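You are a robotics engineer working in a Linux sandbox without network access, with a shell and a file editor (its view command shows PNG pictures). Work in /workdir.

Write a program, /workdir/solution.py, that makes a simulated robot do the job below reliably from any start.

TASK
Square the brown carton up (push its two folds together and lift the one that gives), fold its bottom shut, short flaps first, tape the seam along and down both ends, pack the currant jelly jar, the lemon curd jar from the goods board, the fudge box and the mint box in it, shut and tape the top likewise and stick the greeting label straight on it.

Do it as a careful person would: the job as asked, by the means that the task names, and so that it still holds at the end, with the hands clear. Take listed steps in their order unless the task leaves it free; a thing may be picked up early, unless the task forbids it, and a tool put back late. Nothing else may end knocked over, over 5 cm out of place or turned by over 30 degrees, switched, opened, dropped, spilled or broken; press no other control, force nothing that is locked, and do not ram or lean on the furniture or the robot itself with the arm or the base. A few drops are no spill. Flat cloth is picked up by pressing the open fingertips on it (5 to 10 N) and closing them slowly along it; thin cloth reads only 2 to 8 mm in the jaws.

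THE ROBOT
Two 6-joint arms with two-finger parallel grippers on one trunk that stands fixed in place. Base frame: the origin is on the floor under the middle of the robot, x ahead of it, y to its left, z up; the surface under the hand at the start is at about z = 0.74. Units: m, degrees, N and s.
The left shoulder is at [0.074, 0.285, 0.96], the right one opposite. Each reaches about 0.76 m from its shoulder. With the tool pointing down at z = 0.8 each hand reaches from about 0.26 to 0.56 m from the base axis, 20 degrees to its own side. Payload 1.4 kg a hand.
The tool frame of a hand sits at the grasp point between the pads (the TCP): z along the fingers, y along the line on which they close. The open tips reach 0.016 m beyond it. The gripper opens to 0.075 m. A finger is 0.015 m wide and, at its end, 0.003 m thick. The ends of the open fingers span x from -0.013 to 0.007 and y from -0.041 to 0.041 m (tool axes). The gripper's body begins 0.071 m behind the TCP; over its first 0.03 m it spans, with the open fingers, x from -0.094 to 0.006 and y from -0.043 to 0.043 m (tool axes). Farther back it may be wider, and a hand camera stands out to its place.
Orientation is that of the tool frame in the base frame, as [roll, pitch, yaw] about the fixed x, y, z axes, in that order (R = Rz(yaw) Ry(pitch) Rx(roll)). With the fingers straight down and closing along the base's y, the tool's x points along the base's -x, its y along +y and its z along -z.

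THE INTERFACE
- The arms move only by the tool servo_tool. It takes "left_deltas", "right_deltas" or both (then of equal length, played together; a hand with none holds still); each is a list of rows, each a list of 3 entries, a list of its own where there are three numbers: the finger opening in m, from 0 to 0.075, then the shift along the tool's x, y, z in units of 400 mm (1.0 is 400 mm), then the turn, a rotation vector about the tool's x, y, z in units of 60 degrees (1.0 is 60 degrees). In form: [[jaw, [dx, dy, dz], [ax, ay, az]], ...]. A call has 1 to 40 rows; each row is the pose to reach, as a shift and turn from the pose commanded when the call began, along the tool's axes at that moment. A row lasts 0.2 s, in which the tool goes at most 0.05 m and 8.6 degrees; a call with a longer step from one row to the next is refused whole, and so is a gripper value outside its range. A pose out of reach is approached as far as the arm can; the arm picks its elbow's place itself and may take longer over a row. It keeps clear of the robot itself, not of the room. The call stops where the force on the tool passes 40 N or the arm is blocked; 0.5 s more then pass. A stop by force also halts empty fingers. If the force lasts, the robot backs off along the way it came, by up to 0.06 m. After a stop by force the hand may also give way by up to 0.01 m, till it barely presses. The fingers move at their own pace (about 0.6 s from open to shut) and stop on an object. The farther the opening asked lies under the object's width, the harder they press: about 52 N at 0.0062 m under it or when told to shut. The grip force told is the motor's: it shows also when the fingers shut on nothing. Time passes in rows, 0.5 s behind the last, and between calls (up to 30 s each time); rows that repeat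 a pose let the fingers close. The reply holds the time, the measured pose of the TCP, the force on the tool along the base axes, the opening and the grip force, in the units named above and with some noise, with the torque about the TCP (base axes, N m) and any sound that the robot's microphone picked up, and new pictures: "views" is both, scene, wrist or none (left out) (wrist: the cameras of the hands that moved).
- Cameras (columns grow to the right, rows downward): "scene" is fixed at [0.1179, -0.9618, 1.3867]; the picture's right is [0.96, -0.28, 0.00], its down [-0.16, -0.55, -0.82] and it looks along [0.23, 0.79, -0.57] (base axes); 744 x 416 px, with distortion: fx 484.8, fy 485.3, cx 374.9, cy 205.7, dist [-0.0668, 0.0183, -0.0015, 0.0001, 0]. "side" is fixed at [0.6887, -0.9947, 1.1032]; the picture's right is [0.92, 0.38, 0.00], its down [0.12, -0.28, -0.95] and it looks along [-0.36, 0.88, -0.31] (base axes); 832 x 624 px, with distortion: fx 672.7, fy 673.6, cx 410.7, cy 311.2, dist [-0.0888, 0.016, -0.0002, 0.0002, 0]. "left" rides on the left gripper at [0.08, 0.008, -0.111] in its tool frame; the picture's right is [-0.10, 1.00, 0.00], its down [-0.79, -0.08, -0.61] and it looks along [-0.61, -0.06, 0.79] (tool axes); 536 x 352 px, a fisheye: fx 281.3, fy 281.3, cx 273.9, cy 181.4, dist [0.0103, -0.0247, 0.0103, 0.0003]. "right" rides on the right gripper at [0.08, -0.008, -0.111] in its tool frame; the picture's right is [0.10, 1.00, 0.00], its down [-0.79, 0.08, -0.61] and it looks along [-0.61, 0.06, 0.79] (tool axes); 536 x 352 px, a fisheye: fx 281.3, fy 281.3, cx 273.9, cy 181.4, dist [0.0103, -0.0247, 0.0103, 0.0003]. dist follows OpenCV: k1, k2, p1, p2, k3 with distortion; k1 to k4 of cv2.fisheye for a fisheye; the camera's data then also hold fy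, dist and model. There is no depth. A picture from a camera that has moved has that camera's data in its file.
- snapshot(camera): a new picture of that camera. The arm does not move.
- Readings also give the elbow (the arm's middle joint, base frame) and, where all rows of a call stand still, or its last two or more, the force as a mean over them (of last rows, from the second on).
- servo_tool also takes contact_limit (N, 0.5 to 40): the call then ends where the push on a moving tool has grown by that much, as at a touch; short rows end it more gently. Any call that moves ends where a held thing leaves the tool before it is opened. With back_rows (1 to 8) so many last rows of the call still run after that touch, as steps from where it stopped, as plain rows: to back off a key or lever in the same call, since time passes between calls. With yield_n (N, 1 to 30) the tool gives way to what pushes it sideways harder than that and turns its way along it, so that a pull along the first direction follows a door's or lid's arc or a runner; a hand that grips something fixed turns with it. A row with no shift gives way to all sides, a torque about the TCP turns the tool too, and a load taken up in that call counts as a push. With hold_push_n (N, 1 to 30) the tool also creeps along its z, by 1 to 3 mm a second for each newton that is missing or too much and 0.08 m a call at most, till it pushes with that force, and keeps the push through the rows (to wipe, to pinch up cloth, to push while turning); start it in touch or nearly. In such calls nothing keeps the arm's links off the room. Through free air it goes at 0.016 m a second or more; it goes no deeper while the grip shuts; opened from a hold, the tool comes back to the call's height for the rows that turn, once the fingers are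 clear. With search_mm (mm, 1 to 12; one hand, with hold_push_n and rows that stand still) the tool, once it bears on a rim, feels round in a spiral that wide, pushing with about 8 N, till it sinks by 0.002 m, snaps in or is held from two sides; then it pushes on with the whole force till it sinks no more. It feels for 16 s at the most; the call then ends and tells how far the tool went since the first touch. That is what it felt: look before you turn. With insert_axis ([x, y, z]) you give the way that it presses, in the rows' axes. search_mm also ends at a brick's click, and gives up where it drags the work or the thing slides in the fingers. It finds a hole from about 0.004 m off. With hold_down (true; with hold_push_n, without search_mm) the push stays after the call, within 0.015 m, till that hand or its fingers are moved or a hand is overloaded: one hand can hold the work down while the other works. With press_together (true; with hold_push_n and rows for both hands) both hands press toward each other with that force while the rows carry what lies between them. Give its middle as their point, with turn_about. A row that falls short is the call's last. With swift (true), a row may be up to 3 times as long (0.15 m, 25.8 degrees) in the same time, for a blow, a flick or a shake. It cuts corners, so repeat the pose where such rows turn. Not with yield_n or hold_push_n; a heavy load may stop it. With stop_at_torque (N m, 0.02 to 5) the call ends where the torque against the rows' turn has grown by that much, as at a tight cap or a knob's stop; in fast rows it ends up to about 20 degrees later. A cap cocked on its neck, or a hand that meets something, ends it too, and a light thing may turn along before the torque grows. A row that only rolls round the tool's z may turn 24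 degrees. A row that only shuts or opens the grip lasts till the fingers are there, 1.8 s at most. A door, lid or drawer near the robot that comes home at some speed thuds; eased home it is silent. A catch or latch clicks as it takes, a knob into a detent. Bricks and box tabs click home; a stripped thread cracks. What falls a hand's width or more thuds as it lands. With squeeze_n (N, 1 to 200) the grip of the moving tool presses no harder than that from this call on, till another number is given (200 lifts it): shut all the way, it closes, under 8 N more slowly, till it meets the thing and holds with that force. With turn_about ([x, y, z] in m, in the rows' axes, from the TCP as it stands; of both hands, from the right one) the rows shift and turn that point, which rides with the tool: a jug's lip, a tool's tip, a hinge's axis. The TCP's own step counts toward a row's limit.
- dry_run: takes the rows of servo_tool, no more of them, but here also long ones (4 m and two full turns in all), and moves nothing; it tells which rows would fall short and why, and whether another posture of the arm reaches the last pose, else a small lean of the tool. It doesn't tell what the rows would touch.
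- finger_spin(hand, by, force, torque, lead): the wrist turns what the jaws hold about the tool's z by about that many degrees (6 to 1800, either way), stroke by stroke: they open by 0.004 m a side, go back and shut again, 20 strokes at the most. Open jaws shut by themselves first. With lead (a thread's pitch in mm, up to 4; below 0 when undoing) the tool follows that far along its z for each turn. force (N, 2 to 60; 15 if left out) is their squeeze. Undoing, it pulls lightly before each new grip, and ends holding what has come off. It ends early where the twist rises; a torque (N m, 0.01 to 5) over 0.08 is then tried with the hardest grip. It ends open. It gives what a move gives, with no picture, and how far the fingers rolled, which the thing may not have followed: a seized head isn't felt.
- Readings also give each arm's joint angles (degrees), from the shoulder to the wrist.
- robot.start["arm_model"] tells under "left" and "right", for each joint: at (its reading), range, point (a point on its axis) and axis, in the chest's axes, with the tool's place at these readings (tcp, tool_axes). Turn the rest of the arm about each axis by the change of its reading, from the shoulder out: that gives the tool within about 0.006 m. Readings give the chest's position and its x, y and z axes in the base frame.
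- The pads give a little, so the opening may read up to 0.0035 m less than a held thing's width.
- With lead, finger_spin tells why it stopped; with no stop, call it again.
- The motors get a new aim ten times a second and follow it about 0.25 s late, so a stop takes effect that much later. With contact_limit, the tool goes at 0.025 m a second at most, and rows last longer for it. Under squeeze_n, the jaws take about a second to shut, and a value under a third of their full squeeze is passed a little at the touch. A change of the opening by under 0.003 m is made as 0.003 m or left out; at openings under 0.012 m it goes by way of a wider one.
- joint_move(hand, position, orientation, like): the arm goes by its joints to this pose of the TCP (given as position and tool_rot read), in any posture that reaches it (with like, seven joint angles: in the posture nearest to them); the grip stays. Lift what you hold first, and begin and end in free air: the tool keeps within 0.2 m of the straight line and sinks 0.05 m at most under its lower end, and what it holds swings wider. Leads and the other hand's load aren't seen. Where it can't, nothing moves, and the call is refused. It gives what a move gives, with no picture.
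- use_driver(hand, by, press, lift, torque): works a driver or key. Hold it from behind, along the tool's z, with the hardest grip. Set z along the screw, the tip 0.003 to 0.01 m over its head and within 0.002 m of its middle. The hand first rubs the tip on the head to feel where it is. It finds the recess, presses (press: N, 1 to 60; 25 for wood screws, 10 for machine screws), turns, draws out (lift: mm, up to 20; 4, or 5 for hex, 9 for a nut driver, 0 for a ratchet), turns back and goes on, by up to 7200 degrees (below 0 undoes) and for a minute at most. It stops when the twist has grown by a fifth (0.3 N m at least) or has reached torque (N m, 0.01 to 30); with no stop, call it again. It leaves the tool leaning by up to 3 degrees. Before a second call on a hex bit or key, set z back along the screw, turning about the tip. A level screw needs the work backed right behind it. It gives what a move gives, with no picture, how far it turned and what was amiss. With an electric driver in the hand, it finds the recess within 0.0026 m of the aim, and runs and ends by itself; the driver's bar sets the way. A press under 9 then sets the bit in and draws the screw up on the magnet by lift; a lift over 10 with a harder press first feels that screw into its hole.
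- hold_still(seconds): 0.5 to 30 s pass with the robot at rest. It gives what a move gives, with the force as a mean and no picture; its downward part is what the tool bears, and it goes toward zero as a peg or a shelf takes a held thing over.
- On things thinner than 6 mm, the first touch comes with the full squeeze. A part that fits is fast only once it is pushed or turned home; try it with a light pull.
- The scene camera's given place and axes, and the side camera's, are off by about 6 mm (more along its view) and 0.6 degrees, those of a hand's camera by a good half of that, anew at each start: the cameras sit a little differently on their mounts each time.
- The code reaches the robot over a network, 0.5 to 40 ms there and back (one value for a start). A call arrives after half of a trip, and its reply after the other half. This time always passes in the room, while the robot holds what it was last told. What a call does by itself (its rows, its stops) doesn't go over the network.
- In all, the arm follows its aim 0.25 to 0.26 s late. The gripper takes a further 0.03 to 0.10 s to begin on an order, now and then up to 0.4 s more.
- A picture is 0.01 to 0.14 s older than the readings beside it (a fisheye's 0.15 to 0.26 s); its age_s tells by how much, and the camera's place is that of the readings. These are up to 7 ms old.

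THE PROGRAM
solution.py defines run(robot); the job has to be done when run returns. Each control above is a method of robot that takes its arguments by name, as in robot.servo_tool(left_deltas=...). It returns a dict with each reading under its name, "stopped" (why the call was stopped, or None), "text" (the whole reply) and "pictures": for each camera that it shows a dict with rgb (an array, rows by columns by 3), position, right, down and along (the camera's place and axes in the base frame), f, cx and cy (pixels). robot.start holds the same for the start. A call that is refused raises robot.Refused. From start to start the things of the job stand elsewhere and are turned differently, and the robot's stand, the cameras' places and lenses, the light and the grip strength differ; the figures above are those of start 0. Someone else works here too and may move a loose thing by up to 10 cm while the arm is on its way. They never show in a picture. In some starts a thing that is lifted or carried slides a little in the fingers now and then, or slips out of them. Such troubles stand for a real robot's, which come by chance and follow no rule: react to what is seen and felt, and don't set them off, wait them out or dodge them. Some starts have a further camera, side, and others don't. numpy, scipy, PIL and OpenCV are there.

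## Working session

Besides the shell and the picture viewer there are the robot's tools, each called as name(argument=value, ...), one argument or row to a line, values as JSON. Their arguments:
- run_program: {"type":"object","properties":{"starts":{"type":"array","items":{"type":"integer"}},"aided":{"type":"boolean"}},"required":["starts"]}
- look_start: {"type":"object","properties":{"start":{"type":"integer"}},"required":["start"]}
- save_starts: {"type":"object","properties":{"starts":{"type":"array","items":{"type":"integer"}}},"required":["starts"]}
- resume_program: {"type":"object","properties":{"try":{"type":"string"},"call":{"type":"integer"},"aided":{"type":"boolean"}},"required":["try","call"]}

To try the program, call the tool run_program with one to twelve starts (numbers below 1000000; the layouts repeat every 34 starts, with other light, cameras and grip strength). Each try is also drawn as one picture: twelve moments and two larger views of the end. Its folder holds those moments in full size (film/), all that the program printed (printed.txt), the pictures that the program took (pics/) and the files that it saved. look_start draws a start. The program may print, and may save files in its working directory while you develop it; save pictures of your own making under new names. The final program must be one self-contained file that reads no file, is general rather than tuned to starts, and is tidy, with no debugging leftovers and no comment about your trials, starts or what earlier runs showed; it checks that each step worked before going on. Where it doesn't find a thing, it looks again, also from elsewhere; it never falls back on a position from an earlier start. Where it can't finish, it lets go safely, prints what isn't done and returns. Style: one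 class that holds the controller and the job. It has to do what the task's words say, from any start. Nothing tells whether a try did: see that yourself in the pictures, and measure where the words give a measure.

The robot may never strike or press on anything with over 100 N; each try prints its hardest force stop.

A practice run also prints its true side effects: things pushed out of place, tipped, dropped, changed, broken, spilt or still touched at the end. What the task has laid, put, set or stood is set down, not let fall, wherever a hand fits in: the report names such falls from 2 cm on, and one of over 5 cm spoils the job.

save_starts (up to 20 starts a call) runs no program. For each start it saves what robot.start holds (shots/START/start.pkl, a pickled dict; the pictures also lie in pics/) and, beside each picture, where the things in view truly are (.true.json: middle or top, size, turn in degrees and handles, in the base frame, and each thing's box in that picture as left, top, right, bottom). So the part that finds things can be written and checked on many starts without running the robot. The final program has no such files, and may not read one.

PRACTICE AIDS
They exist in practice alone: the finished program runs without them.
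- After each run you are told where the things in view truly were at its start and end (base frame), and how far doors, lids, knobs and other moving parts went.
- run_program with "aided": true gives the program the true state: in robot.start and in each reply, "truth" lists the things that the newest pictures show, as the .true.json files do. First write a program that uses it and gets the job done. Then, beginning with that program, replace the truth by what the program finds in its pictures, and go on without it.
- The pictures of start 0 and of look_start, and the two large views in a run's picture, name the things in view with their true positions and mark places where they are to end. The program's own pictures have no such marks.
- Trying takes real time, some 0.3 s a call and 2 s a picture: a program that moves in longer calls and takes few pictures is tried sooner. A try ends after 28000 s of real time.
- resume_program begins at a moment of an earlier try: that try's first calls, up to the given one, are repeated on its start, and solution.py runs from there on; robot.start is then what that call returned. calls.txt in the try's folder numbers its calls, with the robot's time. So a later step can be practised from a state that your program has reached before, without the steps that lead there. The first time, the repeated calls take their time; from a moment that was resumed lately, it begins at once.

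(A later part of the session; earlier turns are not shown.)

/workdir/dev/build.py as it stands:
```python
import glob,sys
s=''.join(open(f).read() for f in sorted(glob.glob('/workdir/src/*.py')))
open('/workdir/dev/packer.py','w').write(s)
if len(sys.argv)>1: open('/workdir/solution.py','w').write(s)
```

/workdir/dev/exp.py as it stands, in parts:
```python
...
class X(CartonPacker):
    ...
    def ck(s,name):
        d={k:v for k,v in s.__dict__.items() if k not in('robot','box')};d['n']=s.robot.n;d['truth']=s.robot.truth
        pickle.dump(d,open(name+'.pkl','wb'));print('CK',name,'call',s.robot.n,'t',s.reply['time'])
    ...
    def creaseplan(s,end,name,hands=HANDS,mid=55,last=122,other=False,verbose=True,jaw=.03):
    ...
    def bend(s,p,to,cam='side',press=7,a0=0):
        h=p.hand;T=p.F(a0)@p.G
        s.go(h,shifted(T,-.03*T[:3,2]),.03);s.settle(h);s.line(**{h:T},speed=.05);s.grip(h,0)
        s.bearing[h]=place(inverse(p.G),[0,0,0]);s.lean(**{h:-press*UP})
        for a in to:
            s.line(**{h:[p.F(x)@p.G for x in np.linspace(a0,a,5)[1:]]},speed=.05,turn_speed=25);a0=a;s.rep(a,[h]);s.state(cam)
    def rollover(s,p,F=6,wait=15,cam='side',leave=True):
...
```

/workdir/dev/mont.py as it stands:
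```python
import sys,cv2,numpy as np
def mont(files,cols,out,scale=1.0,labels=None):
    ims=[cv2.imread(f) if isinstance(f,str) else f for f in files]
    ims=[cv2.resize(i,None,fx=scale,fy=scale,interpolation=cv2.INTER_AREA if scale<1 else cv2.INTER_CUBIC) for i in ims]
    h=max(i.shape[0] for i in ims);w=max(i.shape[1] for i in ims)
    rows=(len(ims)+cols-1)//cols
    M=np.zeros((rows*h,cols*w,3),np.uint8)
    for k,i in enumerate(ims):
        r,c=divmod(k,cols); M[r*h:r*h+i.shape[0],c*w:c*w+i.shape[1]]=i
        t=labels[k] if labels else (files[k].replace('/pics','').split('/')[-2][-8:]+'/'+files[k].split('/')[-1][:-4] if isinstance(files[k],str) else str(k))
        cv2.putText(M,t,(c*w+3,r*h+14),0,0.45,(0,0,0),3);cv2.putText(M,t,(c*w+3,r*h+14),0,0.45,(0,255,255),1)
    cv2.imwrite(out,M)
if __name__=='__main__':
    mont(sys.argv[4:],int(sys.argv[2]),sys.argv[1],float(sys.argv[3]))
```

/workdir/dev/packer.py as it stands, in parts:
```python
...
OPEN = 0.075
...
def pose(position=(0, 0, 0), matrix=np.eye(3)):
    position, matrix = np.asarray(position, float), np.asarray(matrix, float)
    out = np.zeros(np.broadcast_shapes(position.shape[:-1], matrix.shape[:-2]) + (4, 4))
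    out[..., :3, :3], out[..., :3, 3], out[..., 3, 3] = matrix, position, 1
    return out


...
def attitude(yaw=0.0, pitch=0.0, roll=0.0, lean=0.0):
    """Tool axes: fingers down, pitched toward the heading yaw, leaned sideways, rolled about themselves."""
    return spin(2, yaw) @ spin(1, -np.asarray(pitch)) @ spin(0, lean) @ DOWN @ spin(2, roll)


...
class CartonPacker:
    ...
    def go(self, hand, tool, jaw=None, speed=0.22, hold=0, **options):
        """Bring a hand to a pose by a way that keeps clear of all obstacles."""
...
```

```bash
cd /workdir; cat src/20_move.py src/30_cam.py src/99_tail.py
```

```text
    # ------------------------------------------------------------------ motion

    def command(self, hand, q):
        """The pose to send so that the soft arm comes to rest at the true joint angles q."""
        q = (q - self.offset[hand] - self.give(hand, q) + self.trim[hand] + JOINT_LAG * self.sense[hand]
             + self.burden(hand, q) / JOINT_STIFFNESS)
        q = np.clip(q, JOINT_RANGE[:, 0] + 0.01, JOINT_RANGE[:, 1] - 0.01)
        return inverse(self.stand[hand]) @ self.forward(hand, q)

    def play(self, paths, hold=0, push=None, **options):
        """Run joint paths of equal length, a row for each entry; False if the robot stopped short.

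        push gives for each hand the force (N) that it is to exert by the end, or a list of forces along the way.
        """
        rows = {}
        for hand, path in paths.items():
            rows[hand], last = [], self.goal[hand]
            forces = np.vstack([self.push[hand], (push or {}).get(hand, self.push[hand])])
            for k, q in enumerate(list(path) + [path[-1]] * hold):
                at = (len(forces) - 1) * (k + 1) / len(path)
                self.push[hand] = np.array([np.interp(at, np.arange(len(forces)), part) for part in forces.T])
                self.sense[hand] = np.clip(self.sense[hand] + (q - last) / JOINT_LAG, -1, 1)
                rows[hand].append(self.command(hand, q))
                last = q
        if not self.send(rows, **options):
            return False
        for hand, path in paths.items():
            self.goal[hand] = path[-1]
        return True

    def send(self, rows, **options):
        rows = self.thinned(rows)
        count = len(next(iter(rows.values())))
        size = -(-count // -(-count // 40))
        for first in range(0, count, size):
            deltas = {}
            for hand, poses in rows.items():
                local = inverse(self.sent[hand]) @ np.array(poses[first:first + size])
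                deltas[hand + "_deltas"] = [
                    [float(self.jaw[hand]), (t[:3, 3] / 0.4).tolist(), (np.degrees(rotvec(t[:3, :3])) / 60).tolist()]
                    for t in local]
            self.reply = self.robot.servo_tool(**deltas, **options)
            if self.reply["stopped"] or "out of reach" in self.reply["text"]:
                self.resync(HANDS if self.reply["stopped"] else rows)
                return False
            for hand in rows:
                self.sent[hand] = rows[hand][first:first + size][-1]
        return True

    def thinned(self, rows):
        """The same rows with more put in wherever a step is longer than the robot takes."""
        out = {hand: [] for hand in rows}
        last = {hand: self.sent[hand] for hand in rows}
        for step in zip(*rows.values()):
            step = dict(zip(rows, step))
            count = max(self.row_count(last[hand], step[hand], 0.245, 42) for hand in rows)
            for hand in rows:
                out[hand] += [blend(last[hand], step[hand], (i + 1) / count) for i in range(count)]
            last = step
        return out

    @staticmethod
    def row_count(a, b, speed, turn_speed):
        shift = np.linalg.norm(b[:3, 3] - a[:3, 3]) / speed
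        turn = np.degrees(np.linalg.norm(rotvec(b[:3, :3] @ a[:3, :3].T))) / turn_speed
        return max(1, int(np.ceil(max(shift, turn) / 0.2 - 1e-6)))

    def resync(self, hands):
        """After a stop the robot's aim is about where the arm stands."""
        for hand in hands:
            self.push[hand] = np.zeros(3)
            self.sent[hand], self.goal[hand] = self.read_pose(hand), self.joints(hand)
            self.trim[hand], self.sense[hand] = np.zeros(6), np.zeros(6)

    def line(self, left=None, right=None, speed=0.1, turn_speed=35, **options):
        """Move through tool poses in straight pieces; given both, the hands keep in step."""
        stops = {h: np.reshape(p, (-1, 4, 4)) for h, p in zip(HANDS, (left, right)) if p is not None}
        paths, last = {h: [] for h in stops}, {h: self.aimed(h) for h in stops}
        for step in zip(*stops.values()):
            step = dict(zip(stops, step))
            count = max(self.row_count(last[h], step[h], speed, turn_speed) for h in stops)
            for h in stops:
                q, margin = self.solve(h, np.array([blend(last[h], step[h], (i + 1) / count) for i in range(count)]))
                if margin.min() < -6:
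                    raise Unfinished(f"a place is out of the {h} arm's reach")
                paths[h] += list(q)
            last = step
        return self.play(paths, **options)

    def sweep(self, corners, speed=0.22, **options):
        """Move one or both arms through joint-space corners."""
        paths = {}
        for hand, points in corners.items():
            q = np.vstack([np.linspace(a, b, 30)[1:] for a, b in zip(points, points[1:])])
            q = np.vstack([points[0], q])
            tools = self.forward(hand, q)
            shift = np.linalg.norm(np.diff(tools[:, :3, 3], axis=0), axis=1) / speed
            turn = np.linalg.norm(rotvec(tools[1:, :3, :3] @ np.swapaxes(tools[:-1, :3, :3], 1, 2)), axis=1) / 0.68
            paths[hand] = (q, np.r_[0, np.cumsum(np.maximum(shift, turn) + 1e-9)])
        count = int(max(clock[-1] for _, clock in paths.values()) / 0.2) + 1
        return self.play({hand: np.array([np.interp(np.linspace(0, clock[-1], count + 1)[1:], clock, q[:, j])
                                          for j in range(6)]).T for hand, (q, clock) in paths.items()}, **options)

    def go(self, hand, tool, jaw=None, speed=0.22, hold=0, **options):
        """Bring a hand to a pose by a way that keeps clear of all obstacles."""
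        target, margin = self.solve(hand, tool)
        if margin < -2:
            raise Unfinished(f"a place is out of the {hand} arm's reach")
        widest = self.jaw[hand] if jaw is None else max(jaw, self.jaw[hand])
        corners = self.route(hand, target, jaw=widest, **options)
        self.jaw[hand] = self.jaw[hand] if jaw is None else jaw
        self.trim[hand] = np.zeros(6)
        if not self.sweep({hand: corners}, speed, hold=hold):
            raise Unfinished(f"the {hand} arm was stopped on its way")

    def settle(self, *hands, within=0.002, tries=2):
        """Shake the joints' friction out of free hands until they stand where they were asked to."""
        for attempt in range(tries):
            off = [h for h in hands if np.linalg.norm(self.miss(h)) > within]
            if not off:
                return
            rows = {}
            for hand in off:
                self.trim[hand] += 0.6 * (self.goal[hand] - self.joints(hand)) * (attempt > 0)
                way = np.where(self.sense[hand] < 0, -1, 1)
                self.sense[hand] = np.zeros(6)
                rows[hand] = [self.command(hand, self.goal[hand] - size * way * JOINT_LAG)
                              for size in (2.3, -2.3, 1.8, -1.5, 1.2, -1.0, 0)]
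            self.send(rows)

    def lean(self, rows=4, **push):
        """Let standing hands exert forces."""
        return self.play({hand: [self.goal[hand]] * rows for hand in push}, push=push)

    def miss(self, hand):
        """How far the tool stands from where it was asked to."""
        return self.tool(hand)[:3, 3] - self.aimed(hand)[:3, 3]

    def grip(self, hand, jaw, rows=4, **options):
        self.jaw[hand] = jaw
        self.play({hand: [self.goal[hand]]}, hold=rows - 1, **options)
        return self.width(hand)

    # ------------------------------------------------------------------ cameras

    def view(self, name, picture):
        """A picture with its lens and its true pose as far as that is known."""
        axes = np.array([picture["right"], picture["down"], picture["along"]]).T
        given = pose(picture["position"], Rotation.from_matrix(axes).as_matrix())
        view = SimpleNamespace(
            name=name, rgb=picture["rgb"], fisheye=picture.get("model") == "fisheye",
            focal=np.array([picture["f"], picture.get("fy", picture["f"])]),
            centre=np.array([picture["cx"], picture["cy"]]), lens=np.array(picture.get("dist", [0] * 5), float),
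            read={h: self.joints(h) - self.offset[h] for h in HANDS}, jaw={h: self.width(h) for h in HANDS})
        if name in HANDS:
            self.mount.setdefault(name, inverse(self.read_pose(name)) @ given)
        else:
            self.fixed.setdefault(name, given)
        return self.located(view)

    def located(self, view):
        name = view.name
        if name in HANDS:
            view.frame = self.forward(name, view.read[name] + self.offset[name]) @ self.mount[name]
        else:
            view.frame = self.fixed[name]
        return view

    def snap(self, name):
        return self.view(name, self.robot.snapshot(camera=name)["pictures"][name])

    @staticmethod
    def project(view, points):
        """Pixels of base-frame points."""
        p = (np.asarray(points, float) - view.frame[:3, 3]) @ view.frame[:3, :3]
        k = view.lens
        if view.fisheye:
            r = np.hypot(p[..., 0], p[..., 1]) + 1e-12
            t = np.minimum(np.arctan2(r, p[..., 2]), 1.5)
            xy = p[..., :2] * (t * np.polyval([k[3], k[2], k[1], k[0], 1], t * t) / r)[..., None]
        else:
            x, y = np.moveaxis(p[..., :2] / np.maximum(p[..., 2:], 1e-3), -1, 0)
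            r2 = np.minimum(x * x + y * y, 2)
            gain = np.polyval([k[4], k[1], k[0], 1], r2)
            xy = np.stack([x * gain + 2 * k[2] * x * y + k[3] * (r2 + 2 * x * x),
                           y * gain + k[2] * (r2 + 2 * y * y) + 2 * k[3] * x * y], -1)
        return xy * view.focal + view.centre

    @staticmethod
    def rays(view, pixels):
        """Base-frame directions of pixels."""
        matrix = np.array([[view.focal[0], 0, view.centre[0]], [0, view.focal[1], view.centre[1]], [0, 0, 1]])
        undistort = cv2.fisheye.undistortPoints if view.fisheye else cv2.undistortPoints
        xy = undistort(np.asarray(pixels, float).reshape(-1, 1, 2), matrix, view.lens).reshape(-1, 2)
        return unit(np.c_[xy, np.ones(len(xy))]) @ view.frame[:3, :3].T

    def on_level(self, view, pixels, z):
        """Where the rays of pixels meet the level z."""
        rays = self.rays(view, pixels)
        return view.frame[:3, 3] + rays * ((z - view.frame[2, 3]) / np.minimum(rays[:, 2], -1e-3))[:, None]

    def unhidden(self, view):
        """Mask of the pixels that show neither the robot's arms nor the lens's dark corners."""
        mask = np.ones(view.rgb.shape[:2], np.uint8)
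        for hand in HANDS:
            load, self.load[hand] = self.load[hand], None
            centres, radii = self.arm_balls(hand, view.read[hand] + self.offset[hand], view.jaw[hand])
            self.load[hand] = load
            away = centres - view.frame[:3, 3]
            far = np.linalg.norm(away, axis=1)
            seen = (away @ view.frame[:3, 2] > 0.25 * far) & (far > 0.075)
            grow = 0.004 if hand == view.name else 0.012
            for (u, v), r in zip(self.project(view, centres[seen]), (1.25 * radii[seen] + grow) / far[seen]):
                cv2.circle(mask, (int(u), int(v)), int(r * view.focal[0]), 0, -1)
        if view.fisheye:
            v, u = np.indices(mask.shape)
            mask[np.hypot(u - view.centre[0], v - view.centre[1]) > 1.03 * view.focal[0]] = 0
        return mask

    def resample(self, view, points, image=None):
        """The picture's values at a grid of base-frame points, and where these are in plain view."""
        if not hasattr(view, "mask"):
            view.mask = self.unhidden(view)
        uv = self.project(view, points).astype(np.float32)
        ahead = (points - view.frame[:3, 3]) @ view.frame[:3, 2] > 0.01
        values = cv2.remap(view.rgb if image is None else image, uv[..., 0], uv[..., 1], cv2.INTER_LINEAR,
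                           borderMode=cv2.BORDER_REPLICATE)
        return values, (cv2.remap(view.mask, uv[..., 0], uv[..., 1], cv2.INTER_NEAREST) > 0) & ahead

    @staticmethod
    def grid(frame, x_range, y_range, step):
        """Points of a frame's xy plane; rows run along its x, columns along its y."""
        x, y = np.meshgrid(np.arange(*x_range, step), np.arange(*y_range, step), indexing="ij")
        return place(frame, np.stack([x, y, 0 * x], -1))


def run(robot):
    CartonPacker(robot).run()
```

```bash
cd /workdir; cat dev/exp.py; cat solution.py; cat dev/dry.py
```

```text
"development harness: logs calls, checkpoints state, prints truth"
import os,sys,pickle,subprocess
exec(open('/workdir/dev/build.py').read().replace('len(sys.argv)>1','False'))
from packer import *
np.set_printoptions(precision=4,suppress=True,linewidth=170)
HZ=dict(front=.051,back=.051,left=.047,right=.047)
CACHE={}
class Proxy:
    def __init__(s,robot,n=0): s.r=robot;s.start=robot.start;s.Refused=getattr(robot,'Refused',Exception);s.n=n;s.truth={}
    def __getattr__(s,k):
        if k.startswith('__'):raise AttributeError(k)
        def f(**kw):
            r=getattr(s.r,k)(**kw);s.n+=1
            if r.get('truth'):s.truth={t['name']:t for t in r['truth']}
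            ex=[l for l in r['text'].split('\n') if l and not l.startswith(('time','left_','right_','chest','left joints allow','right joints allow','truth','taken','stops so far','stopped in'))]
            if ex or r['stopped']:print(f'   [{s.n}]',r['stopped'],ex)
            return r
        return f
class Fake:
    def __init__(s,n): s.start=pickle.load(open(f'/workdir/shots/{n}/start.pkl','rb'))
class X(CartonPacker):
    def __init__(s,robot,ck=None):
        super().__init__(Proxy(robot))
        if ck:
            d=pickle.load(open('/workdir/runs/'+ck+'.pkl','rb'));s.robot.n=d.pop('n');s.robot.truth=d.pop('truth',{});d['obstacles'].update(s.obstacles);s.__dict__.update(d)
        else:
            s.robot.truth={t['name']:t for t in robot.start.get('truth',[])}
    def ck(s,name):
        d={k:v for k,v in s.__dict__.items() if k not in('robot','box')};d['n']=s.robot.n;d['truth']=s.robot.truth
        pickle.dump(d,open(name+'.pkl','wb'));print('CK',name,'call',s.robot.n,'t',s.reply['time'])
    def rep(s,tag='',hs=HANDS):
        o=f"[{s.robot.n}] {s.reply['time']:.0f}s {tag}"
        for h in hs:
            T=s.tool(h);A=s.aimed(h);t=place(T,[0,0,TIP])
            o+=f" |{h[0]} tip{t.round(3)} e{((t-place(A,[0,0,TIP]))*1000).round(0)} r{np.degrees(rotvec(T[:3,:3]@A[:3,:3].T)).round(0)} F{np.round(s.reply[h+'_ft_force'])} w{s.width(h)*1000:.1f}"
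        print(o.replace('. ',' ').replace('.]',']').replace('  ',' ').replace('  ',' '))
    def state(s,c='scene'):
        v=s.snap(c);o=''
        for n,t in sorted(s.robot.truth.items()):
            if n=='brown carton':o=f"C{t['centre']} yaw{t['yaw']} tilt{t['tilt']} "+o
            elif 'now' in t:o+=' '+''.join(w[0] if w!='back' else 'K' for w in n.split()[2:])+f"={t['now']:.0f}"
            elif 'gun' in n:o+=f" gun{t['centre']} {t['yaw']} {t['tilt']}"
        print('     ',o);return v
    def cheat(s,n):
        import json,glob
        C=pickle.load(open('/workdir/tmp/cheat.pkl','rb'))[n]
        for h in HANDS:s.offset[h],s.stand[h],s.mount[h]=C[h];s.goal[h]=s.joints(h)
        s.fixed={k:C[k] for k in('scene','side')}
        T={}
        for f in glob.glob(f'/workdir/shots/{n}/pics/*.true.json'):T.update({t['name']:t for t in json.load(open(f))['things']})
        for k,t in T.items():
            if 'jar' in k or 'box' in k or 'board' in k:s.obstacles['goods '+k]=block(pose(t['centre'],spin(2,t['yaw'])),t['size'],.027 if 'jar' in k else 0)
        t=T['greeting label'];s.obstacles['feeder']=block(pose(np.r_[t['centre'][:2],.777],spin(2,t['yaw']))@pose([0,.02,0]),[.12,.15,.08])
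        c=s.view('scene',s.robot.start['pictures']['scene'])
        hsv=cv2.cvtColor(c.rgb,cv2.COLOR_RGB2HSV);m=(((hsv[...,0]<6)|(hsv[...,0]>174))&(hsv[...,1]>120)).astype(np.uint8)
        k,l,st,ce=cv2.connectedComponentsWithStats(m);P=[s.on_level(c,ce[i],.795)[0] for i in range(1,k) if st[i,4]>400]
        s.hub=max([p for p in P if p[1]<-.3],key=lambda p:p[0]);s.obstacles['gun']=block(pose(np.r_[s.hub[:2],.77]),[.11,.11,.06],.055)
        s.T=T;return T
    def best(s,h,pts,ok=lambda R:True,cost=lambda R:0,jaw=0,skip=2,**k):
        "orientation that reaches all tip points with most room"
        g=np.array(np.meshgrid(np.arange(-180,180,15),np.arange(0,100,7.5),np.arange(-180,180,10),indexing='ij')).reshape(3,-1)
        R=attitude(*g);R=R[np.broadcast_to(ok(R),len(R))]
        T=np.stack([tip_at(p,R) for p in pts],1);i,wv=s.choose(h,T,cost(R),jaw=jaw,skip=skip,**k)
        print('best',h,'x',R[i][:,0].round(2),'z',R[i][:,2].round(2),round(wv,4),np.degrees(s.solve(h,T[i,0])[0]).round());return R[i]
    def frame(s):
        c=s.robot.truth.get('brown carton',s.T['brown carton']);a=np.radians(c['yaw']);u=np.array([np.cos(a),np.sin(a),0]);return u,np.cross(UP,u),np.r_[c['centre'][:2],.74]
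    def gunframe(s):
        t=s.robot.truth['red tape gun'];return pose(t['centre'],spin(2,t['yaw']))@pose([.0333,.006,0])
    def takegun(s,G,mass=.4):
        s.inhand=inverse(s.tool('right'))@G
        balls=np.array([(0,0,0,.06),(.06,-.035,0,.03),(.11,-.059,.013,.015),(.11,-.059,-.013,.015),(-.12,-.023,0,.02),(-.15,-.023,0,.02),(-.175,-.023,0,.02)])
        balls[:,:3]=place(s.inhand,balls[:,:3]);s.load['right']=SimpleNamespace(mass=mass,centre=place(s.inhand,[-.01,-.015,0]),balls=balls);s.obstacles.pop('gun',0)
    def roller(s,p,n,m,phi):
        "tool pose with roller centre at p"
        n,m=np.array(n,float),np.array(m,float);c,k=np.cos(np.radians(phi)),np.sin(np.radians(phi))
        return pose(p,np.stack([c*n+k*m,k*n-c*m,np.cross(m,n)],1))@pose([-.11,.059,0])@inverse(s.inhand)
    def torques(s,h):
        q=s.solve(h,s.stand[h]@s.sent[h])[0]-s.solve(h,s.stand[h]@s.read_pose(h))[0];return q*JOINT_STIFFNESS
    def rr(s,tag=''):
        f=lambda T:place(T@s.inhand,[.11,-.059,0]);p=f(s.tool('right'))
        print(f"[{s.robot.n}] {s.reply['time']:.0f}s",tag,'roller',p.round(3),'e',((p-f(s.aimed('right')))*1e3).round(),'r',np.degrees(rotvec(s.tool('right')[:3,:3]@s.aimed('right')[:3,:3].T)).round(),'F',np.round(s.reply['right_ft_force']),'w',s.width('right'))
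    def low(s,R,jaw):
        "tool point of the lower finger's inner tip edge"
        return np.array([0,-np.sign(R[2,1])*jaw/2,TIP])
    def at(s,p,R,pt): return pose(p-R@pt,R)
    def cartonballs(s,B,tool):
        p=np.array([(x,y,z,.012) for x in(-.095,0,.095) for y in(-.065,0,.065) for z in(-.116,-.04,.04,.116) if x or y])
        p[:,:3]=place(inverse(tool)@B,p[:,:3]);return SimpleNamespace(mass=.15,centre=(inverse(tool)@B)[:3,3],balls=p)
    def sides(s,B,shear=0):
        "frames of the four walls: origin middle, x along the wall, y outward, z toward the top"
        d=spin(2,shear)@EY;out={}
        for name,c,n,L in(('front',.0767*d,EY,.21),('back',-.0767*d,-EY,.21),('right',.1062*EX,spin(2,shear)@EX,.15),('left',-.1062*EX,-spin(2,shear)@EX,.15)):
            out[name]=(B@pose(c,np.stack([np.cross(n,UP),n,UP],1)),L)
        return out
    def plates(s,B,shear=0,ang={}):
        for k in[k for k in s.obstacles if k.startswith('c ')]:del s.obstacles[k]
        for name,(F,L) in s.sides(B,shear).items():
            s.obstacles['c wall '+name]=block(F,[L,.0035,.101])
            for end,sg in(('top',1),('bottom',-1)):
                s.obstacles[f'c {end} {name}']=block(F@pose([0,0,sg*HZ[name]],spin(0,sg*ang.get(end+' '+name,0)))@pose([0,0,sg*.038]),[L-.004,.0035,.076])
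    def box(s):
        "carton frame and shear from the truth"
        t=s.robot.truth;P=lambda n:np.array(t['brown carton'+n]['centre'])
        c=t['brown carton'];ax={}
        walls={k:P(n) for k,n in(('front',''),('back',' back wall'),('left',' left wall'),('right',' right wall')) if 'brown carton'+n in t}
        a=[t[k]['now'] if 'back' not in k else 180-t[k]['now'] for k in t if k.endswith('wall')];sh=90-a[0] if a else s.shear
        A,Bp=[],[];S=s.sides(np.eye(4),sh)
        for k,(F,L) in S.items():
            if k in walls:A.append(F[:3,3]);Bp.append(walls[k])
            for e,sg in(('top',1),('bottom',-1)):
                f=t.get(f'brown carton {k} {e} flap')
                if f:A.append(place(F,[0,0,sg*HZ[k]]));Bp.append(f['pivot']);A.append(place(F@pose([0,0,sg*HZ[k]],spin(0,sg*f['now'])),[0,0,sg*.038]));Bp.append(f['centre'])
        A,Bp=np.array(A),np.array(Bp);R=Rotation.align_vectors(Bp-Bp.mean(0),A-A.mean(0))[0].as_matrix()
        s.B=pose(Bp.mean(0)-R@A.mean(0),R);s.shear=sh
        s.ang={**getattr(s,'ang',{}),**{f'{k.split()[3]} {k.split()[2]}':v['now'] for k,v in t.items() if k.endswith('flap')}}
        s.plates(s.B,sh,s.ang);print('box',s.B[:3,3].round(3),'x',s.B[:3,0].round(2),'z',s.B[:3,2].round(2),'shear',round(sh,1),'res',np.abs(place(s.B,A)-Bp).max().round(4));return s.B
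    def regrip(s,ends,end='bottom',hands=HANDS):
        "carry the carton by a flap to the best of the given poses [(pose,cost)]"
        B=s.B;S=s.sides(B,s.shear);sg=1 if end=='top' else -1;res=[]
        for hand in hands:
          for flap,(F,L) in S.items():
            g=[(x,th,fl) for x in np.linspace(-L/2+.02,L/2-.02,7) for th in range(-70,71,10) for fl in(1,-1)]
            G=inverse(B)@F@np.array([pose([x,0,sg*.113],aim(-sg*np.cos(np.radians(th))*UP+np.sin(np.radians(th))*EX,fl*EX)) for x,th,fl in g])
            T0=B@G;q,m=s.solve(hand,np.stack([shifted(T0,-.04*T0[:,:3,2]),T0],1));c=s.clearance(hand,q,other=False,jaw=.03,ignore=[f'c {end} '+flap]).min(1);m=m.min(1)
            for E,cost in ends:
                m2=s.solve(hand,np.stack([E@G,shifted(E@G,.02*UP)],1))[1].min(1);v=np.minimum.reduce([m,m2,c*1e3,m*0+15]);i=np.argmax(v-.02*np.abs(np.array(g)[:,0])*1e3)
                res.append((v[i]-cost,hand,flap,g[i],G[i],E))
        v,hand,flap,g,G,E=max(res,key=lambda r:r[0]);print('regrip',round(v),hand,flap,np.round(g,3),heading(E[:3,0]))
        T=B@G;z=T[:3,2]
        s.go(hand,shifted(T,-.04*z),.03);s.settle(hand);s.line(**{hand:T},speed=.05);s.settle(hand);s.grip(hand,0);s.rep('gripped',[hand]);s.state('side')
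        for k in[k for k in s.obstacles if k.startswith('c ')]:del s.obstacles[k]
        s.load[hand]=s.cartonballs(B,T)
        s.line(**{hand:shifted(T,.04*UP)},speed=.05);s.rep('up',[hand]);s.state('side')
        F=E@G;s.go(hand,shifted(F,.02*UP),speed=.15);s.rep('over',[hand]);s.state('side');s.box()
        for k in[k for k in s.obstacles if k.startswith('c ')]:del s.obstacles[k]
        s.line(**{hand:F},speed=.03);s.load[hand]=None;s.grip(hand,.03);s.line(**{hand:shifted(F,-.045*F[:3,2])});s.state('side');s.box()
    def lathe_plan(s,Bs,right,left,at=0.0,verbose=True,drv='left',tail='right'):
        "two-hand pinch along carton poses; returns worth, tool paths and contact normals"
        S=s.sides(np.eye(4),s.shear);keep=dict(s.obstacles);K=len(Bs);t=np.linspace(0,1,K)
        for k in[k for k in s.obstacles if k.startswith('c ')]:del s.obstacles[k]
        solid=[[block(B@F,[L,.0035,.256]) for F,L in S.values()] for B in Bs]
        FR,FL=S[right][0],S[left][0]
        g=np.array(np.meshgrid(np.arange(0,360,15),np.arange(-50,51,12.5),np.arange(-50,51,12.5),indexing='ij')).reshape(3,-1)
        beta=g[1][:,None]+(g[2]-g[1])[:,None]*t
        R=spin(1,g[0])[:,None]@spin(0,90)@spin(1,beta)
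        pt=np.stack([np.where(beta>0,-.005,.006)*np.minimum(abs(beta)/10,1),0*beta,0*beta+TIP],-1)
        TR=np.array(Bs)@FR@pose([0,.00175,at]-np.einsum('okij,okj->oki',R,pt),R)
        def pick(hand,T,jaw,cost):
            q,m=s.solve(hand,T);m=m.min(1)-500*(np.abs(np.diff(q,axis=1)).max((1,2))>1.5);k=np.argsort(cost-np.minimum(m,20))[:300]
            c=np.min([s.clearance(hand,q[k,j],jaw=jaw,skip=6,other=False,extra=solid[j]) for j in range(K)],0)*1e3
            c2=np.min([s.clearance(hand,q[k,j],jaw=jaw,skip=14,other=False,extra=solid[j]) for j in range(K)],0)*1e3
            v=np.minimum.reduce([m[k],c2,c*3+6,c*0+20])-cost[k];i=np.argmax(v);return k[i],v[i],m[k[i]],c[i],c2[i]
        i,*vr=pick(drv,TR,.075,.03*abs(g[1]-g[2])+.01*(abs(g[1])+abs(g[2])))
        nL=np.array([(B@FL)[:3,1] for B in Bs]);pL=np.array([place(B@FL,[0,.00175,at]) for B in Bs])
        h=np.array(np.meshgrid(np.arange(0,181,15),np.arange(30,91,10),np.arange(-180,180,30),[0,1],indexing='ij')).reshape(4,-1)
        hd=np.unwrap(np.arctan2(nL[:,1],nL[:,0]));RL=attitude(h[0][:,None]+h[3][:,None]*np.degrees(hd-hd[0]),h[1][:,None]+0*t,h[2][:,None]+0*t)
        TL=tip_at(pL+.003*nL,RL);cost=8*(1+np.einsum('oki,ki->ok',RL[...,2],nL).max(1))
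        j,*vl=pick(tail,TL,0,cost);s.obstacles=keep
        if verbose:print('lathe R',g[:,i],np.round(vr),'L',h[:,j],np.round(vl))
        return min(vr[0],vl[0]),TL[j],TR[i],pL,np.array([place(B@FR,[0,.00175,at]) for B in Bs])
    def turnpath(s,B0,axis,angle,yaw,xy,top,z1,K=7):
        "lift, turn about a carton axis while yawing, set down"
        out=[B0]
        for t in np.linspace(0,1,K):
            R=spin(2,yaw*t)@B0[:3,:3]@rotation(np.radians(angle*t)*np.array(axis));c=B0[:3,3]+(np.r_[xy,0]-B0[:3,3])*t
            low=(np.abs(R[2])*[.115,.077,.128]).sum();out.append(pose([c[0],c[1],max(.74+low+top,0)],R))
        return out+[pose(np.r_[xy,z1],R)]
    def lathe(s,Bs,a,c,at=0.0,F=4,cam='side'):
        v,TR,TL,pR,pL=s.lathe_plan(Bs,a,c,at);n=unit(pL-pR)
        s.go('left',shifted(TL[0],.015*n[0]),OPEN);s.go('right',shifted(TR[0],-.015*n[0]),0);s.settle(*HANDS)
        s.line(TL[0],TR[0],speed=.02);s.lean(left=-F*n[0],right=F*n[0]);s.rep('pinch');s.state(cam);s.ck('pinch')
        for i,j in((1,2),(2,4),(4,len(Bs)-3),(len(Bs)-3,len(Bs)-1),(len(Bs)-1,len(Bs))):
            if j<=i:continue
            s.line(TL[i:j],TR[i:j],speed=.04,turn_speed=20,push={'left':-F*n[i:j]+.7*UP,'right':F*n[i:j]+.7*UP});s.rep(j);s.state(cam)
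            s.box();print('   want',Bs[j-1][:3,3].round(3),np.degrees(rotvec(s.B[:3,:3]@Bs[j-1][:3,:3].T)).round())
        s.lean(left=0*UP,right=0*UP);s.line(shifted(TL[-1],.025*n[-1]),shifted(TR[-1],-.025*n[-1]),speed=.04);s.state(cam);s.box()
    def clear(s):
        for k in[k for k in s.obstacles if k.startswith('c ')]:del s.obstacles[k]
    def flapframe(s,end,name,a):
        "origin hinge middle, x along hinge, y outward normal, z along the flap"
        F,L=s.sides(s.B,s.shear)[name]
        if end=='bottom':F=F@pose(matrix=spin(1,180))
        return F@pose([0,0,HZ[name]],spin(0,a))
    def foldplan(s,hand,end,name,angles,r=.06,xs=(-.04,-.02,0,.02,.04),other=False,ignore=(),verbose=True):
        g=np.array(np.meshgrid(np.arange(-180,180,20),np.arange(0,61,10),np.arange(-180,180,20),xs,indexing='ij')).reshape(4,-1)
        R=attitude(*g[:3]);r=np.broadcast_to(r,len(angles));Fs=[s.flapframe(end,name,a) for a in angles]
        T=np.stack([tip_at(place(F,np.c_[g[3],0*g[3]+.005,0*g[3]+k]),R) for F,k in zip(Fs,r)],1)
        q,m=s.solve(hand,T);m=m.min(1);k=np.flatnonzero((m>3)&(np.abs(np.diff(q,axis=1)).max((1,2))<1.5));k=k[np.argsort(-m[k])][:1500]
        c=np.min([s.clearance(hand,q[k,j],jaw=0,skip=14,other=other,ignore=[f'c {end} {name}',*ignore],extra=[block(F@pose([0,0,.037]),[.15,.0035,.075])]) for j,F in enumerate(Fs)],0)*1e3
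        v=np.minimum(np.minimum(m[k],20),c*2)-abs(g[3][k])*50+.02*c;i=k[np.argmax(v)]
        if verbose:print('fold',hand,name,g[:,i],'m',m[i].round(),'c',c[np.argmax(v)].round(),'x',R[i][:,0].round(2),'z',R[i][:,2].round(2))
        return lambda a,rr=r[0],out=0:tip_at(place(s.flapframe(end,name,a),[g[3][i],.005+out,rr]),R[i])
    def gripplan(s,end,name,angles,hands=HANDS,depth=.02,other=False,verbose=True):
        L=.15 if name in('left','right') else .21;res=[]
        g=np.array(np.meshgrid(np.linspace(-L/2+.015,L/2-.015,9),np.arange(-60,61,10),[1,-1],indexing='ij')).reshape(3,-1);th=np.radians(g[1])[:,None]
        G=tip_at(np.c_[g[0],0*g[0],0*g[0]+.075-depth],aim(-np.cos(th)*UP+np.sin(th)*EX,g[2][:,None]*EX))
        T=np.stack([s.flapframe(end,name,a)@G for a in angles],1)
        for h in hands:
            q,m=s.solve(h,T);m=m.min(1);c=s.clearance(h,q,jaw=.004,other=other,ignore=[f'c {end} {name}']).min(1)*1e3
            v=np.minimum(m,c);i=np.argmax(v);res.append((v[i],h,G[i]))
            if verbose:print('grip',name,h,g[:,i],m[i].round(),c[i].round())
        return max(res,key=lambda r:r[0])
    def creasepose(s,g,a,mid=55,jaw=.03):
        "tool pose in the frame of the upright flap; g=(x,theta0,flip,theta1,gamma1)"
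        t=np.clip((a-mid)/30,0,1);R=spin(0,min(a,mid)*(1-t)+g[4]*t)@spin(1,g[1]*(1-t)+g[3]*t)@spin(2,90-90*g[2])@DOWN
        p=np.stack([g[0],0*g[0]+.002*(a>mid),0*g[0]+np.interp(a,[mid,125],[.056,.052])],-1)@spin(0,a).T
        return pose(p-np.einsum('...ij,...j->...i',R,np.stack([0*g[2],g[2]*jaw/2*(a>mid),0*g[2]+TIP],-1)),R)
    def creaseplan(s,end,name,hands=HANDS,mid=55,last=122,other=False,verbose=True,jaw=.03):
        L=.15 if name in('left','right') else .21;F=lambda a:s.flapframe(end,name,a);ig=[f'c {end} {name}']
        key=(end,name,mid,last,tuple(round(s.ang.get(f'{end} {k}',0),-1) for k in('left','right','front','back')))
        if key not in CACHE:
            g=np.array(np.meshgrid(np.linspace(-L/2+.015,L/2-.015,9),np.arange(-60,61,10),[1,-1],np.arange(-40,41,10),[-20,-5,10,25],indexing='ij')).reshape(5,-1);g=g[:,abs(g[1]-g[3])<=30]
            T=np.stack([s.creasepose(g,a,mid) for a in(0,mid/2,mid,mid+1,mid+15,min(mid+30,last),last)],1);T=np.concatenate([shifted(T[:,:1],-.03*T[:,:1,:3,2]),T],1)
            bl=s.hand_balls(jaw)[4:];W=F(0)@T;P=np.einsum('okij,nj->okni',W[...,:3,:3],bl[:,:3])+W[:,:,None,:3,3]
            c=np.min([(s.distance(P,o)-bl[:,3]).min((1,2)) for n,o in s.obstacles.items() if n.startswith('c ') and n not in ig],0)*1e3
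            CACHE[key]=(g[:,c>0],T[c>0],c[c>0])
        g,T,c=CACHE[key];res=[]
        for h in hands:
            q,m=s.solve(h,F(0)@T);m=m.min(1);v=np.minimum(np.minimum(m,c),15)+.02*(np.minimum(m,30)+c)-.02*abs(g[1]-g[3])
            k=np.argsort(-v)[:30];v=np.minimum(v[k],s.clearance(h,q[k],jaw=jaw,skip=14,other=other,ignore=ig).min(1)*1e3+3);i=k[v.argmax()];res.append((v.max(),h,g[:,i],m[i],c[i]))
        v,h,gi,m,c=max(res,key=lambda r:r[0])
        if verbose:print('crease',name,h,gi,np.round([v,m,c]))
        return SimpleNamespace(v=v,hand=h,g=gi,G=s.creasepose(gi,0),F=F,sy=gi[2],jaw=jaw,mid=mid,last=last,roll=lambda a:F(0)@s.creasepose(gi,a,mid))
    def bend(s,p,to,cam='side',press=7,a0=0):
        h=p.hand;T=p.F(a0)@p.G
        s.go(h,shifted(T,-.03*T[:3,2]),.03);s.settle(h);s.line(**{h:T},speed=.05);s.grip(h,0)
        s.bearing[h]=place(inverse(p.G),[0,0,0]);s.lean(**{h:-press*UP})
        for a in to:
            s.line(**{h:[p.F(x)@p.G for x in np.linspace(a0,a,5)[1:]]},speed=.05,turn_speed=25);a0=a;s.rep(a,[h]);s.state(cam)
    def rollover(s,p,F=6,wait=15,cam='side',leave=True):
        h=p.hand;s.jaw[h]=p.jaw;s.bearing[h]=np.array([0,p.sy*p.jaw/2,TIP]);inw=-p.F(0)[:3,1]
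        s.line(**{h:p.roll(p.mid+2)},speed=.03,hold=2,push={h:-F*UP+inw})
        s.line(**{h:[p.roll(k) for k in np.linspace(p.mid,p.last,8)[1:]]},speed=.04,turn_speed=25,hold=1,push={h:-F*UP});s.rep(p.last,[h])
        if wait:s.robot.hold_still(seconds=wait)
        s.state(cam)
        if leave:
            s.line(**{h:[p.roll(k) for k in(105,85)]+[shifted(p.roll(85),.02*UP),shifted(p.roll(85),.04*UP-.02*p.roll(85)[:3,2])]},speed=.06,push={h:[0*UP]*3});s.bearing[h]=TIP*UP;s.state(cam);s.box()
import sys;sys.path.insert(0,'/workdir/dev')
from exp import *
def run(robot):
    b=X(robot,'036_start3/over');h='right';G=inverse(b.box())@b.tool(h);b.clear()
    E=lambda fy:pose([.42,-.19,.74+.127],spin(2,fy)@spin(0,180))@G
    print([(fy,b.solve(h,shifted(E(fy),.015*UP))[1].round()) for fy in range(90,180,10)])
    fy=min(f for f in range(110,180,5) if b.solve(h,shifted(E(f),.015*UP))[1]>4)
    b.line(right=[shifted(E(f),.015*UP) for f in np.linspace(159,fy,4)[1:]],speed=.08);b.line(right=E(fy),speed=.03);b.load[h]=None;b.grip(h,.04);b.line(right=shifted(E(fy),-.04*E(fy)[:3,2]));b.state('side');b.box()
    if b.B[1,0]<.5:b.B=E(fy)@inverse(G);b.plates(b.B,b.shear,b.ang);b.box=lambda:0
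    b.ck('p3')
    for n in('left','right'):
        p=b.creaseplan('bottom',n,['right']);b.bend(p,[55]);b.rollover(p);b.ck(n)
    v,h,G=b.gripplan('bottom','front',(0,25,50),['right'])
    b.bend(SimpleNamespace(hand=h,G=G,F=lambda a:b.flapframe('bottom','front',a)),[10,20,30,50]);b.ck('long1')
"run solution.py against an ideal robot that follows its commands (no contacts): catches planning errors offline"
import sys;sys.path.insert(0,'/workdir/dev')
from exp import *
import runpy,os
class Dry(Fake):
    class Refused(Exception):pass
    def __init__(s,n):
        super().__init__(n);s.r=dict(s.start);s.r['stopped']=None;s.r['text']=''
    def servo_tool(s,**k):
        s.r=dict(s.r)
        for h in HANDS:
            rows=k.get(h+'_deltas')
            if not rows:continue
            T=pose(s.r[h+'_position'],Rotation.from_euler('xyz',s.r[h+'_tool_rot'],degrees=True).as_matrix())@pose(np.array(rows[-1][1])*.4,rotation(np.radians(rows[-1][2])*60))
            s.r[h+'_position']=T[:3,3];s.r[h+'_tool_rot']=Rotation.from_matrix(T[:3,:3]).as_euler('xyz',degrees=True);s.r[h+'_width']=rows[-1][0];n=len(rows)
        s.r['time']+=n*.2+.5;return s.r
    def snapshot(s,camera):return s.r
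    def hold_still(s,seconds):return s.r
f='/workdir/solution.py'
D=Dry(int(sys.argv[1]))
if len(sys.argv)>2:D.r=D.start=dict(pickle.load(open('/workdir/runs/'+sys.argv[2]+'.pkl','rb'))['reply'],pictures=D.r['pictures'])
os.chdir('/workdir/tmp');runpy.run_path(f)['run'](D)
```

```bash
cd /workdir
rm -f tmp/m1.png; cd dev; python3 show.py 044 2 0.8 side:-4~; tail -40 ../runs/044_start3/printed.txt; cat show.py
```

```text
box [ 0.458 -0.153  0.875] x [-0.93  0.37 -0.07] z [ 0.07 -0.01 -1.  ] shear 7.2 res 0.0009
[(90, np.float64(50.0)), (100, np.float64(54.0)), (110, np.float64(60.0)), (120, np.float64(53.0)), (130, np.float64(46.0)), (140, np.float64(41.0)), (150, np.float64(37.0)), (160, np.float64(28.0)), (170, np.float64(15.0))]
      C[0.503, -0.171, 0.866] yaw113.0 tilt90  Kbf=-1 Ktf=0 Kw=101 fbf=0 lbf=-1 ltf=0 lw=79 rbf=1 rw=79
box [ 0.428 -0.187  0.866] x [-0.39  0.92 -0.  ] z [-0. -0. -1.] shear 11.2 res 0.0011
CK p3 call 64 t 102.1
crease left right [  0.045  10.     -1.     10.    -20.   ] [10. 11. 10.]
[69] 113s 55 |r tip[ 0.416 -0.249 0.948] e[-0 -0 2] r[1 0 0] F[-2 -4 8] w2.6
      C[0.503, -0.168, 0.866] yaw113.0 tilt90  Kbf=-1 Ktf=-0 Kw=101 fbf=-11 lbf=54 ltf=0 lw=79 rbf=1 rw=79
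[72] 120s 122 |r tip[ 0.41 -0.238 0.888] e[-3 -2 -4] r[-0 1 0] F[-1 1 4] w29.5
      C[0.505, -0.153, 0.866] yaw110.0 tilt90  Kbf=-1 Ktf=-0 Kw=92 fbf=-2 lbf=132 ltf=0 lw=88 rbf=1 rw=88
      C[0.505, -0.154, 0.866] yaw110.0 tilt90  Kbf=-1 Ktf=-0 Kw=93 fbf=-2 lbf=80 ltf=0 lw=87 rbf=1 rw=87
box [ 0.432 -0.178  0.866] x [-0.35  0.94 -0.  ] z [-0. -0. -1.] shear 2.6 res 0.001
CK left call 76 t 138.1
crease right right [ -0.03 -10.     1.   -10.   -20.  ] [11. 11. 12.]
[81] 153s 55 |r tip[ 0.381 -0.131 0.946] e[ 0 -1 1] r[-1 -0 -0] F[-1 0 9] w2.8
      C[0.506, -0.157, 0.866] yaw110.0 tilt90  Kbf=-1 Ktf=1 Kw=93 fbf=-1 lbf=80 lw=87 rbf=54 rtf=-0 rw=87
[84] 159s 122 |r tip[ 0.382 -0.144 0.887] e[-2 -1 -5] r[ 0 1 -0] F[1 0 5] w29.5
      C[0.505, -0.157, 0.866] yaw110.0 tilt90  Kbf=-1 Ktf=2 Kw=93 fbf=-1 lbf=80 lw=87 rbf=133 rtf=-0 rw=87
      C[0.505, -0.156, 0.866] yaw110.0 tilt90  Kbf=-1 Ktf=1 Kw=93 fbf=-1 lbf=80 lw=87 rbf=80 rtf=-0 rw=87
box [ 0.432 -0.179  0.866] x [-0.34  0.94  0.  ] z [-0.  0. -1.] shear 2.6 res 0.0008
CK right call 88 t 177.5
grip front right [ 0.09 30.    1.  ] 2.0 9.0
Traceback (most recent call last):
  File "solution.py", line 14, in run
    b.bend(SimpleNamespace(hand=h,G=G,F=lambda a:b.flapframe('bottom','front',a)),[10,20,30,50]);b.ck('long1')
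    ~~~~~~^^^^^^^^^^^^^^^^^^^^^^^^^^^^^^^^^^^^^^^^^^^^^^^^^^^^^^^^^^^^^^^^^^^^^^^^^^^^^^^^^^^^^^
  File "/workdir/dev/exp.py", line 226, in bend
    s.go(h,shifted(T,-.03*T[:3,2]),.03);s.settle(h);s.line(**{h:T},speed=.05);s.grip(h,0)
    ~~~~^^^^^^^^^^^^^^^^^^^^^^^^^^^^^^^
  File "/workdir/dev/packer.py", line 457, in go
    raise Unfinished(f"a place is out of the {hand} arm's reach")
packer.Unfinished: a place is out of the right arm's reach
"show.py run cols scale cam:idx ... (idx into that camera's pictures, or a call number if 3 digits); optional crop x0,y0,x1,y1 after @"
import sys,glob,cv2
from mont import mont
run=glob.glob(f'/workdir/runs/{sys.argv[1]}*')[0];ims=[];L=[]
for a in sys.argv[4:]:
    a,_,crop=a.partition('@');cam,idx=a.split(':');fs=sorted(glob.glob(f'{run}/pics/*_{cam}.png'),key=lambda f:int(f.split('/')[-1].split('_')[0])) if cam!='film' else sorted(glob.glob(run+'/film/*.png'))
    if '~' in idx: sel=fs[slice(*[int(k) if k else None for k in idx.split('~')])]
    else: sel=[fs[int(k)] for k in idx.split(',')]
    for f in sel:
        im=cv2.imread(f)
        if crop:x0,y0,x1,y1=map(int,crop.split(','));im=im[y0:y1,x0:x1]
        ims.append((255*(im/255.)**.8).astype('uint8'));L.append(f.split('/')[-1][:-4])
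mont(ims,int(sys.argv[2]),'/workdir/tmp/m1.png',float(sys.argv[3]),L)
```

View /workdir/tmp/m1.png

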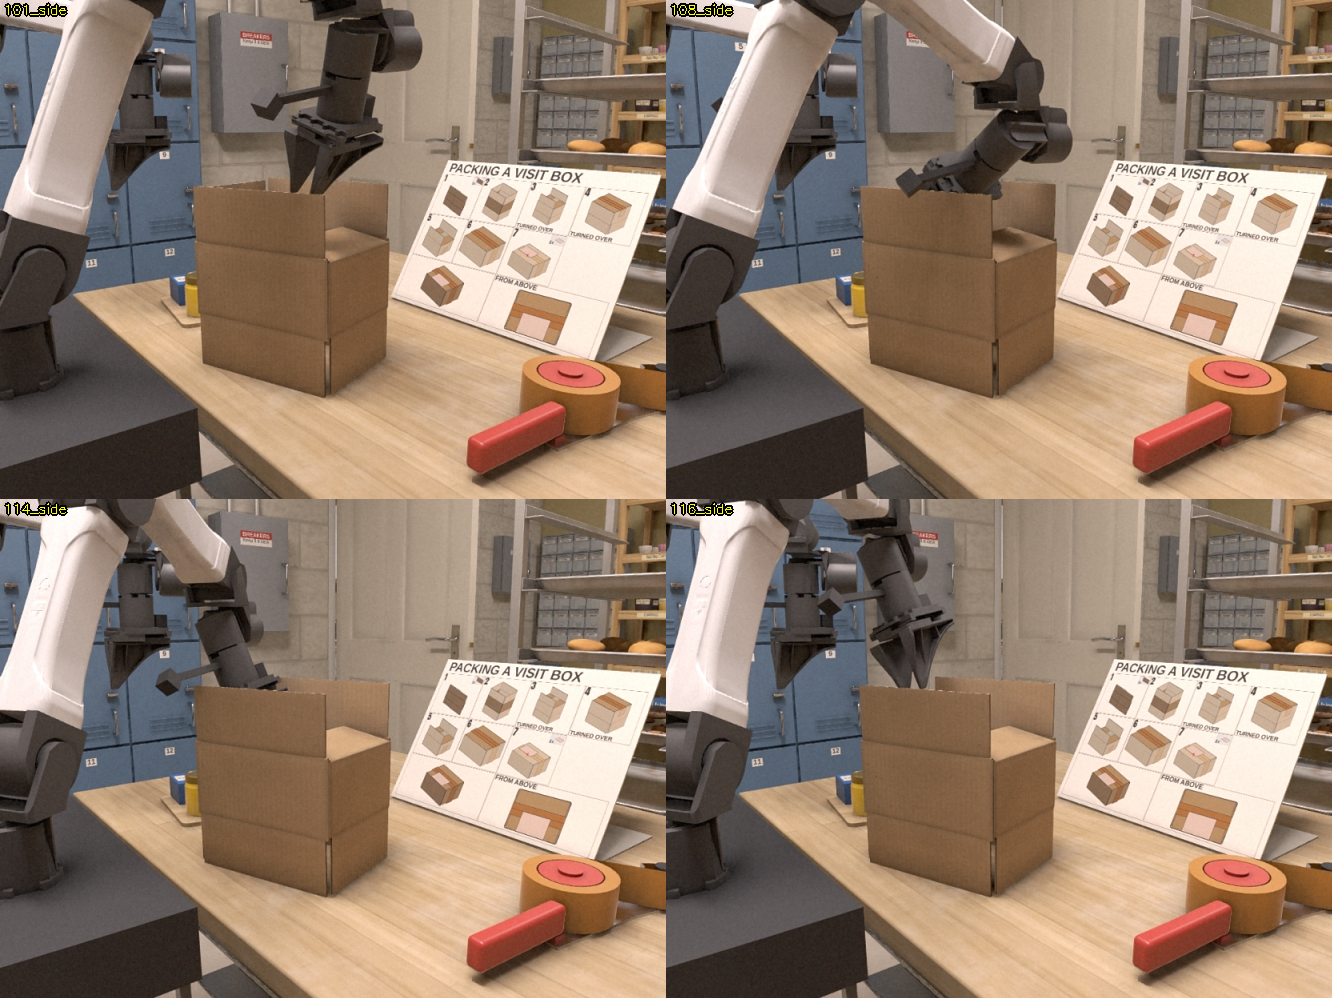

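View /workdir/start0/pics/000_scene.png

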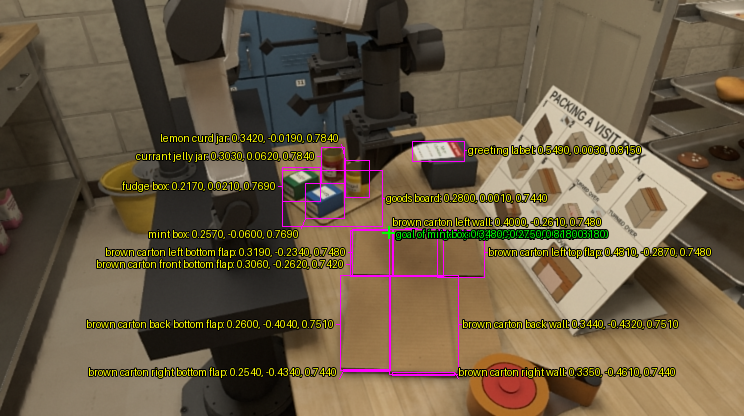

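```bash
cd /workdir; cat > solution.py <<'E'
import sys;sys.path.insert(0,'/workdir/dev')
from exp import *
def run(robot):
    b=X(robot,'044_start3/right')
    b.go('right',pose([.3,-.42,.97],attitude(-15,20)),OPEN)
    for n in('front','back'):
        p=b.creaseplan('bottom',n,['left'],last=90,other=True);b.bend(p,[15,30,55]);b.rollover(p,F=7);b.ck(n)
E
sed -i 's/for k in(105,85)\]+\[shifted(p.roll(85),.02\*UP),shifted(p.roll(85),.04\*UP-.02\*p.roll(85)\[:3,2\])\]/for k in(p.last-17,p.last-37)]+[shifted(p.roll(max(p.last-37,p.mid+20)),.03*UP),shifted(p.roll(max(p.last-37,p.mid+20)),.05*UP-.02*p.roll(85)[:3,2])]/' dev/exp.py; grep -n "p.last-17" dev/exp.py | cut -c1-120; sed -i 's/for k in(p.last-17,p.last-37)/for k in(p.last-17,max(p.last-37,p.mid+2))/' dev/exp.py; python3 dev/dry.py 3 044_start3/right 2>&1 | grep -v "^ " | cut -c1-170
```

```text
237:            s.line(**{h:[p.roll(k) for k in(p.last-17,p.last-37)]+[shifted(p.roll(max(p.last-37,p.mid+20)),.03*UP),s
crease front left [ -0.09 -20.    -1.   -40.    25.  ] [-31. -30.   3.]
Traceback (most recent call last):
packer.Unfinished: a place is out of the left arm's reach
```

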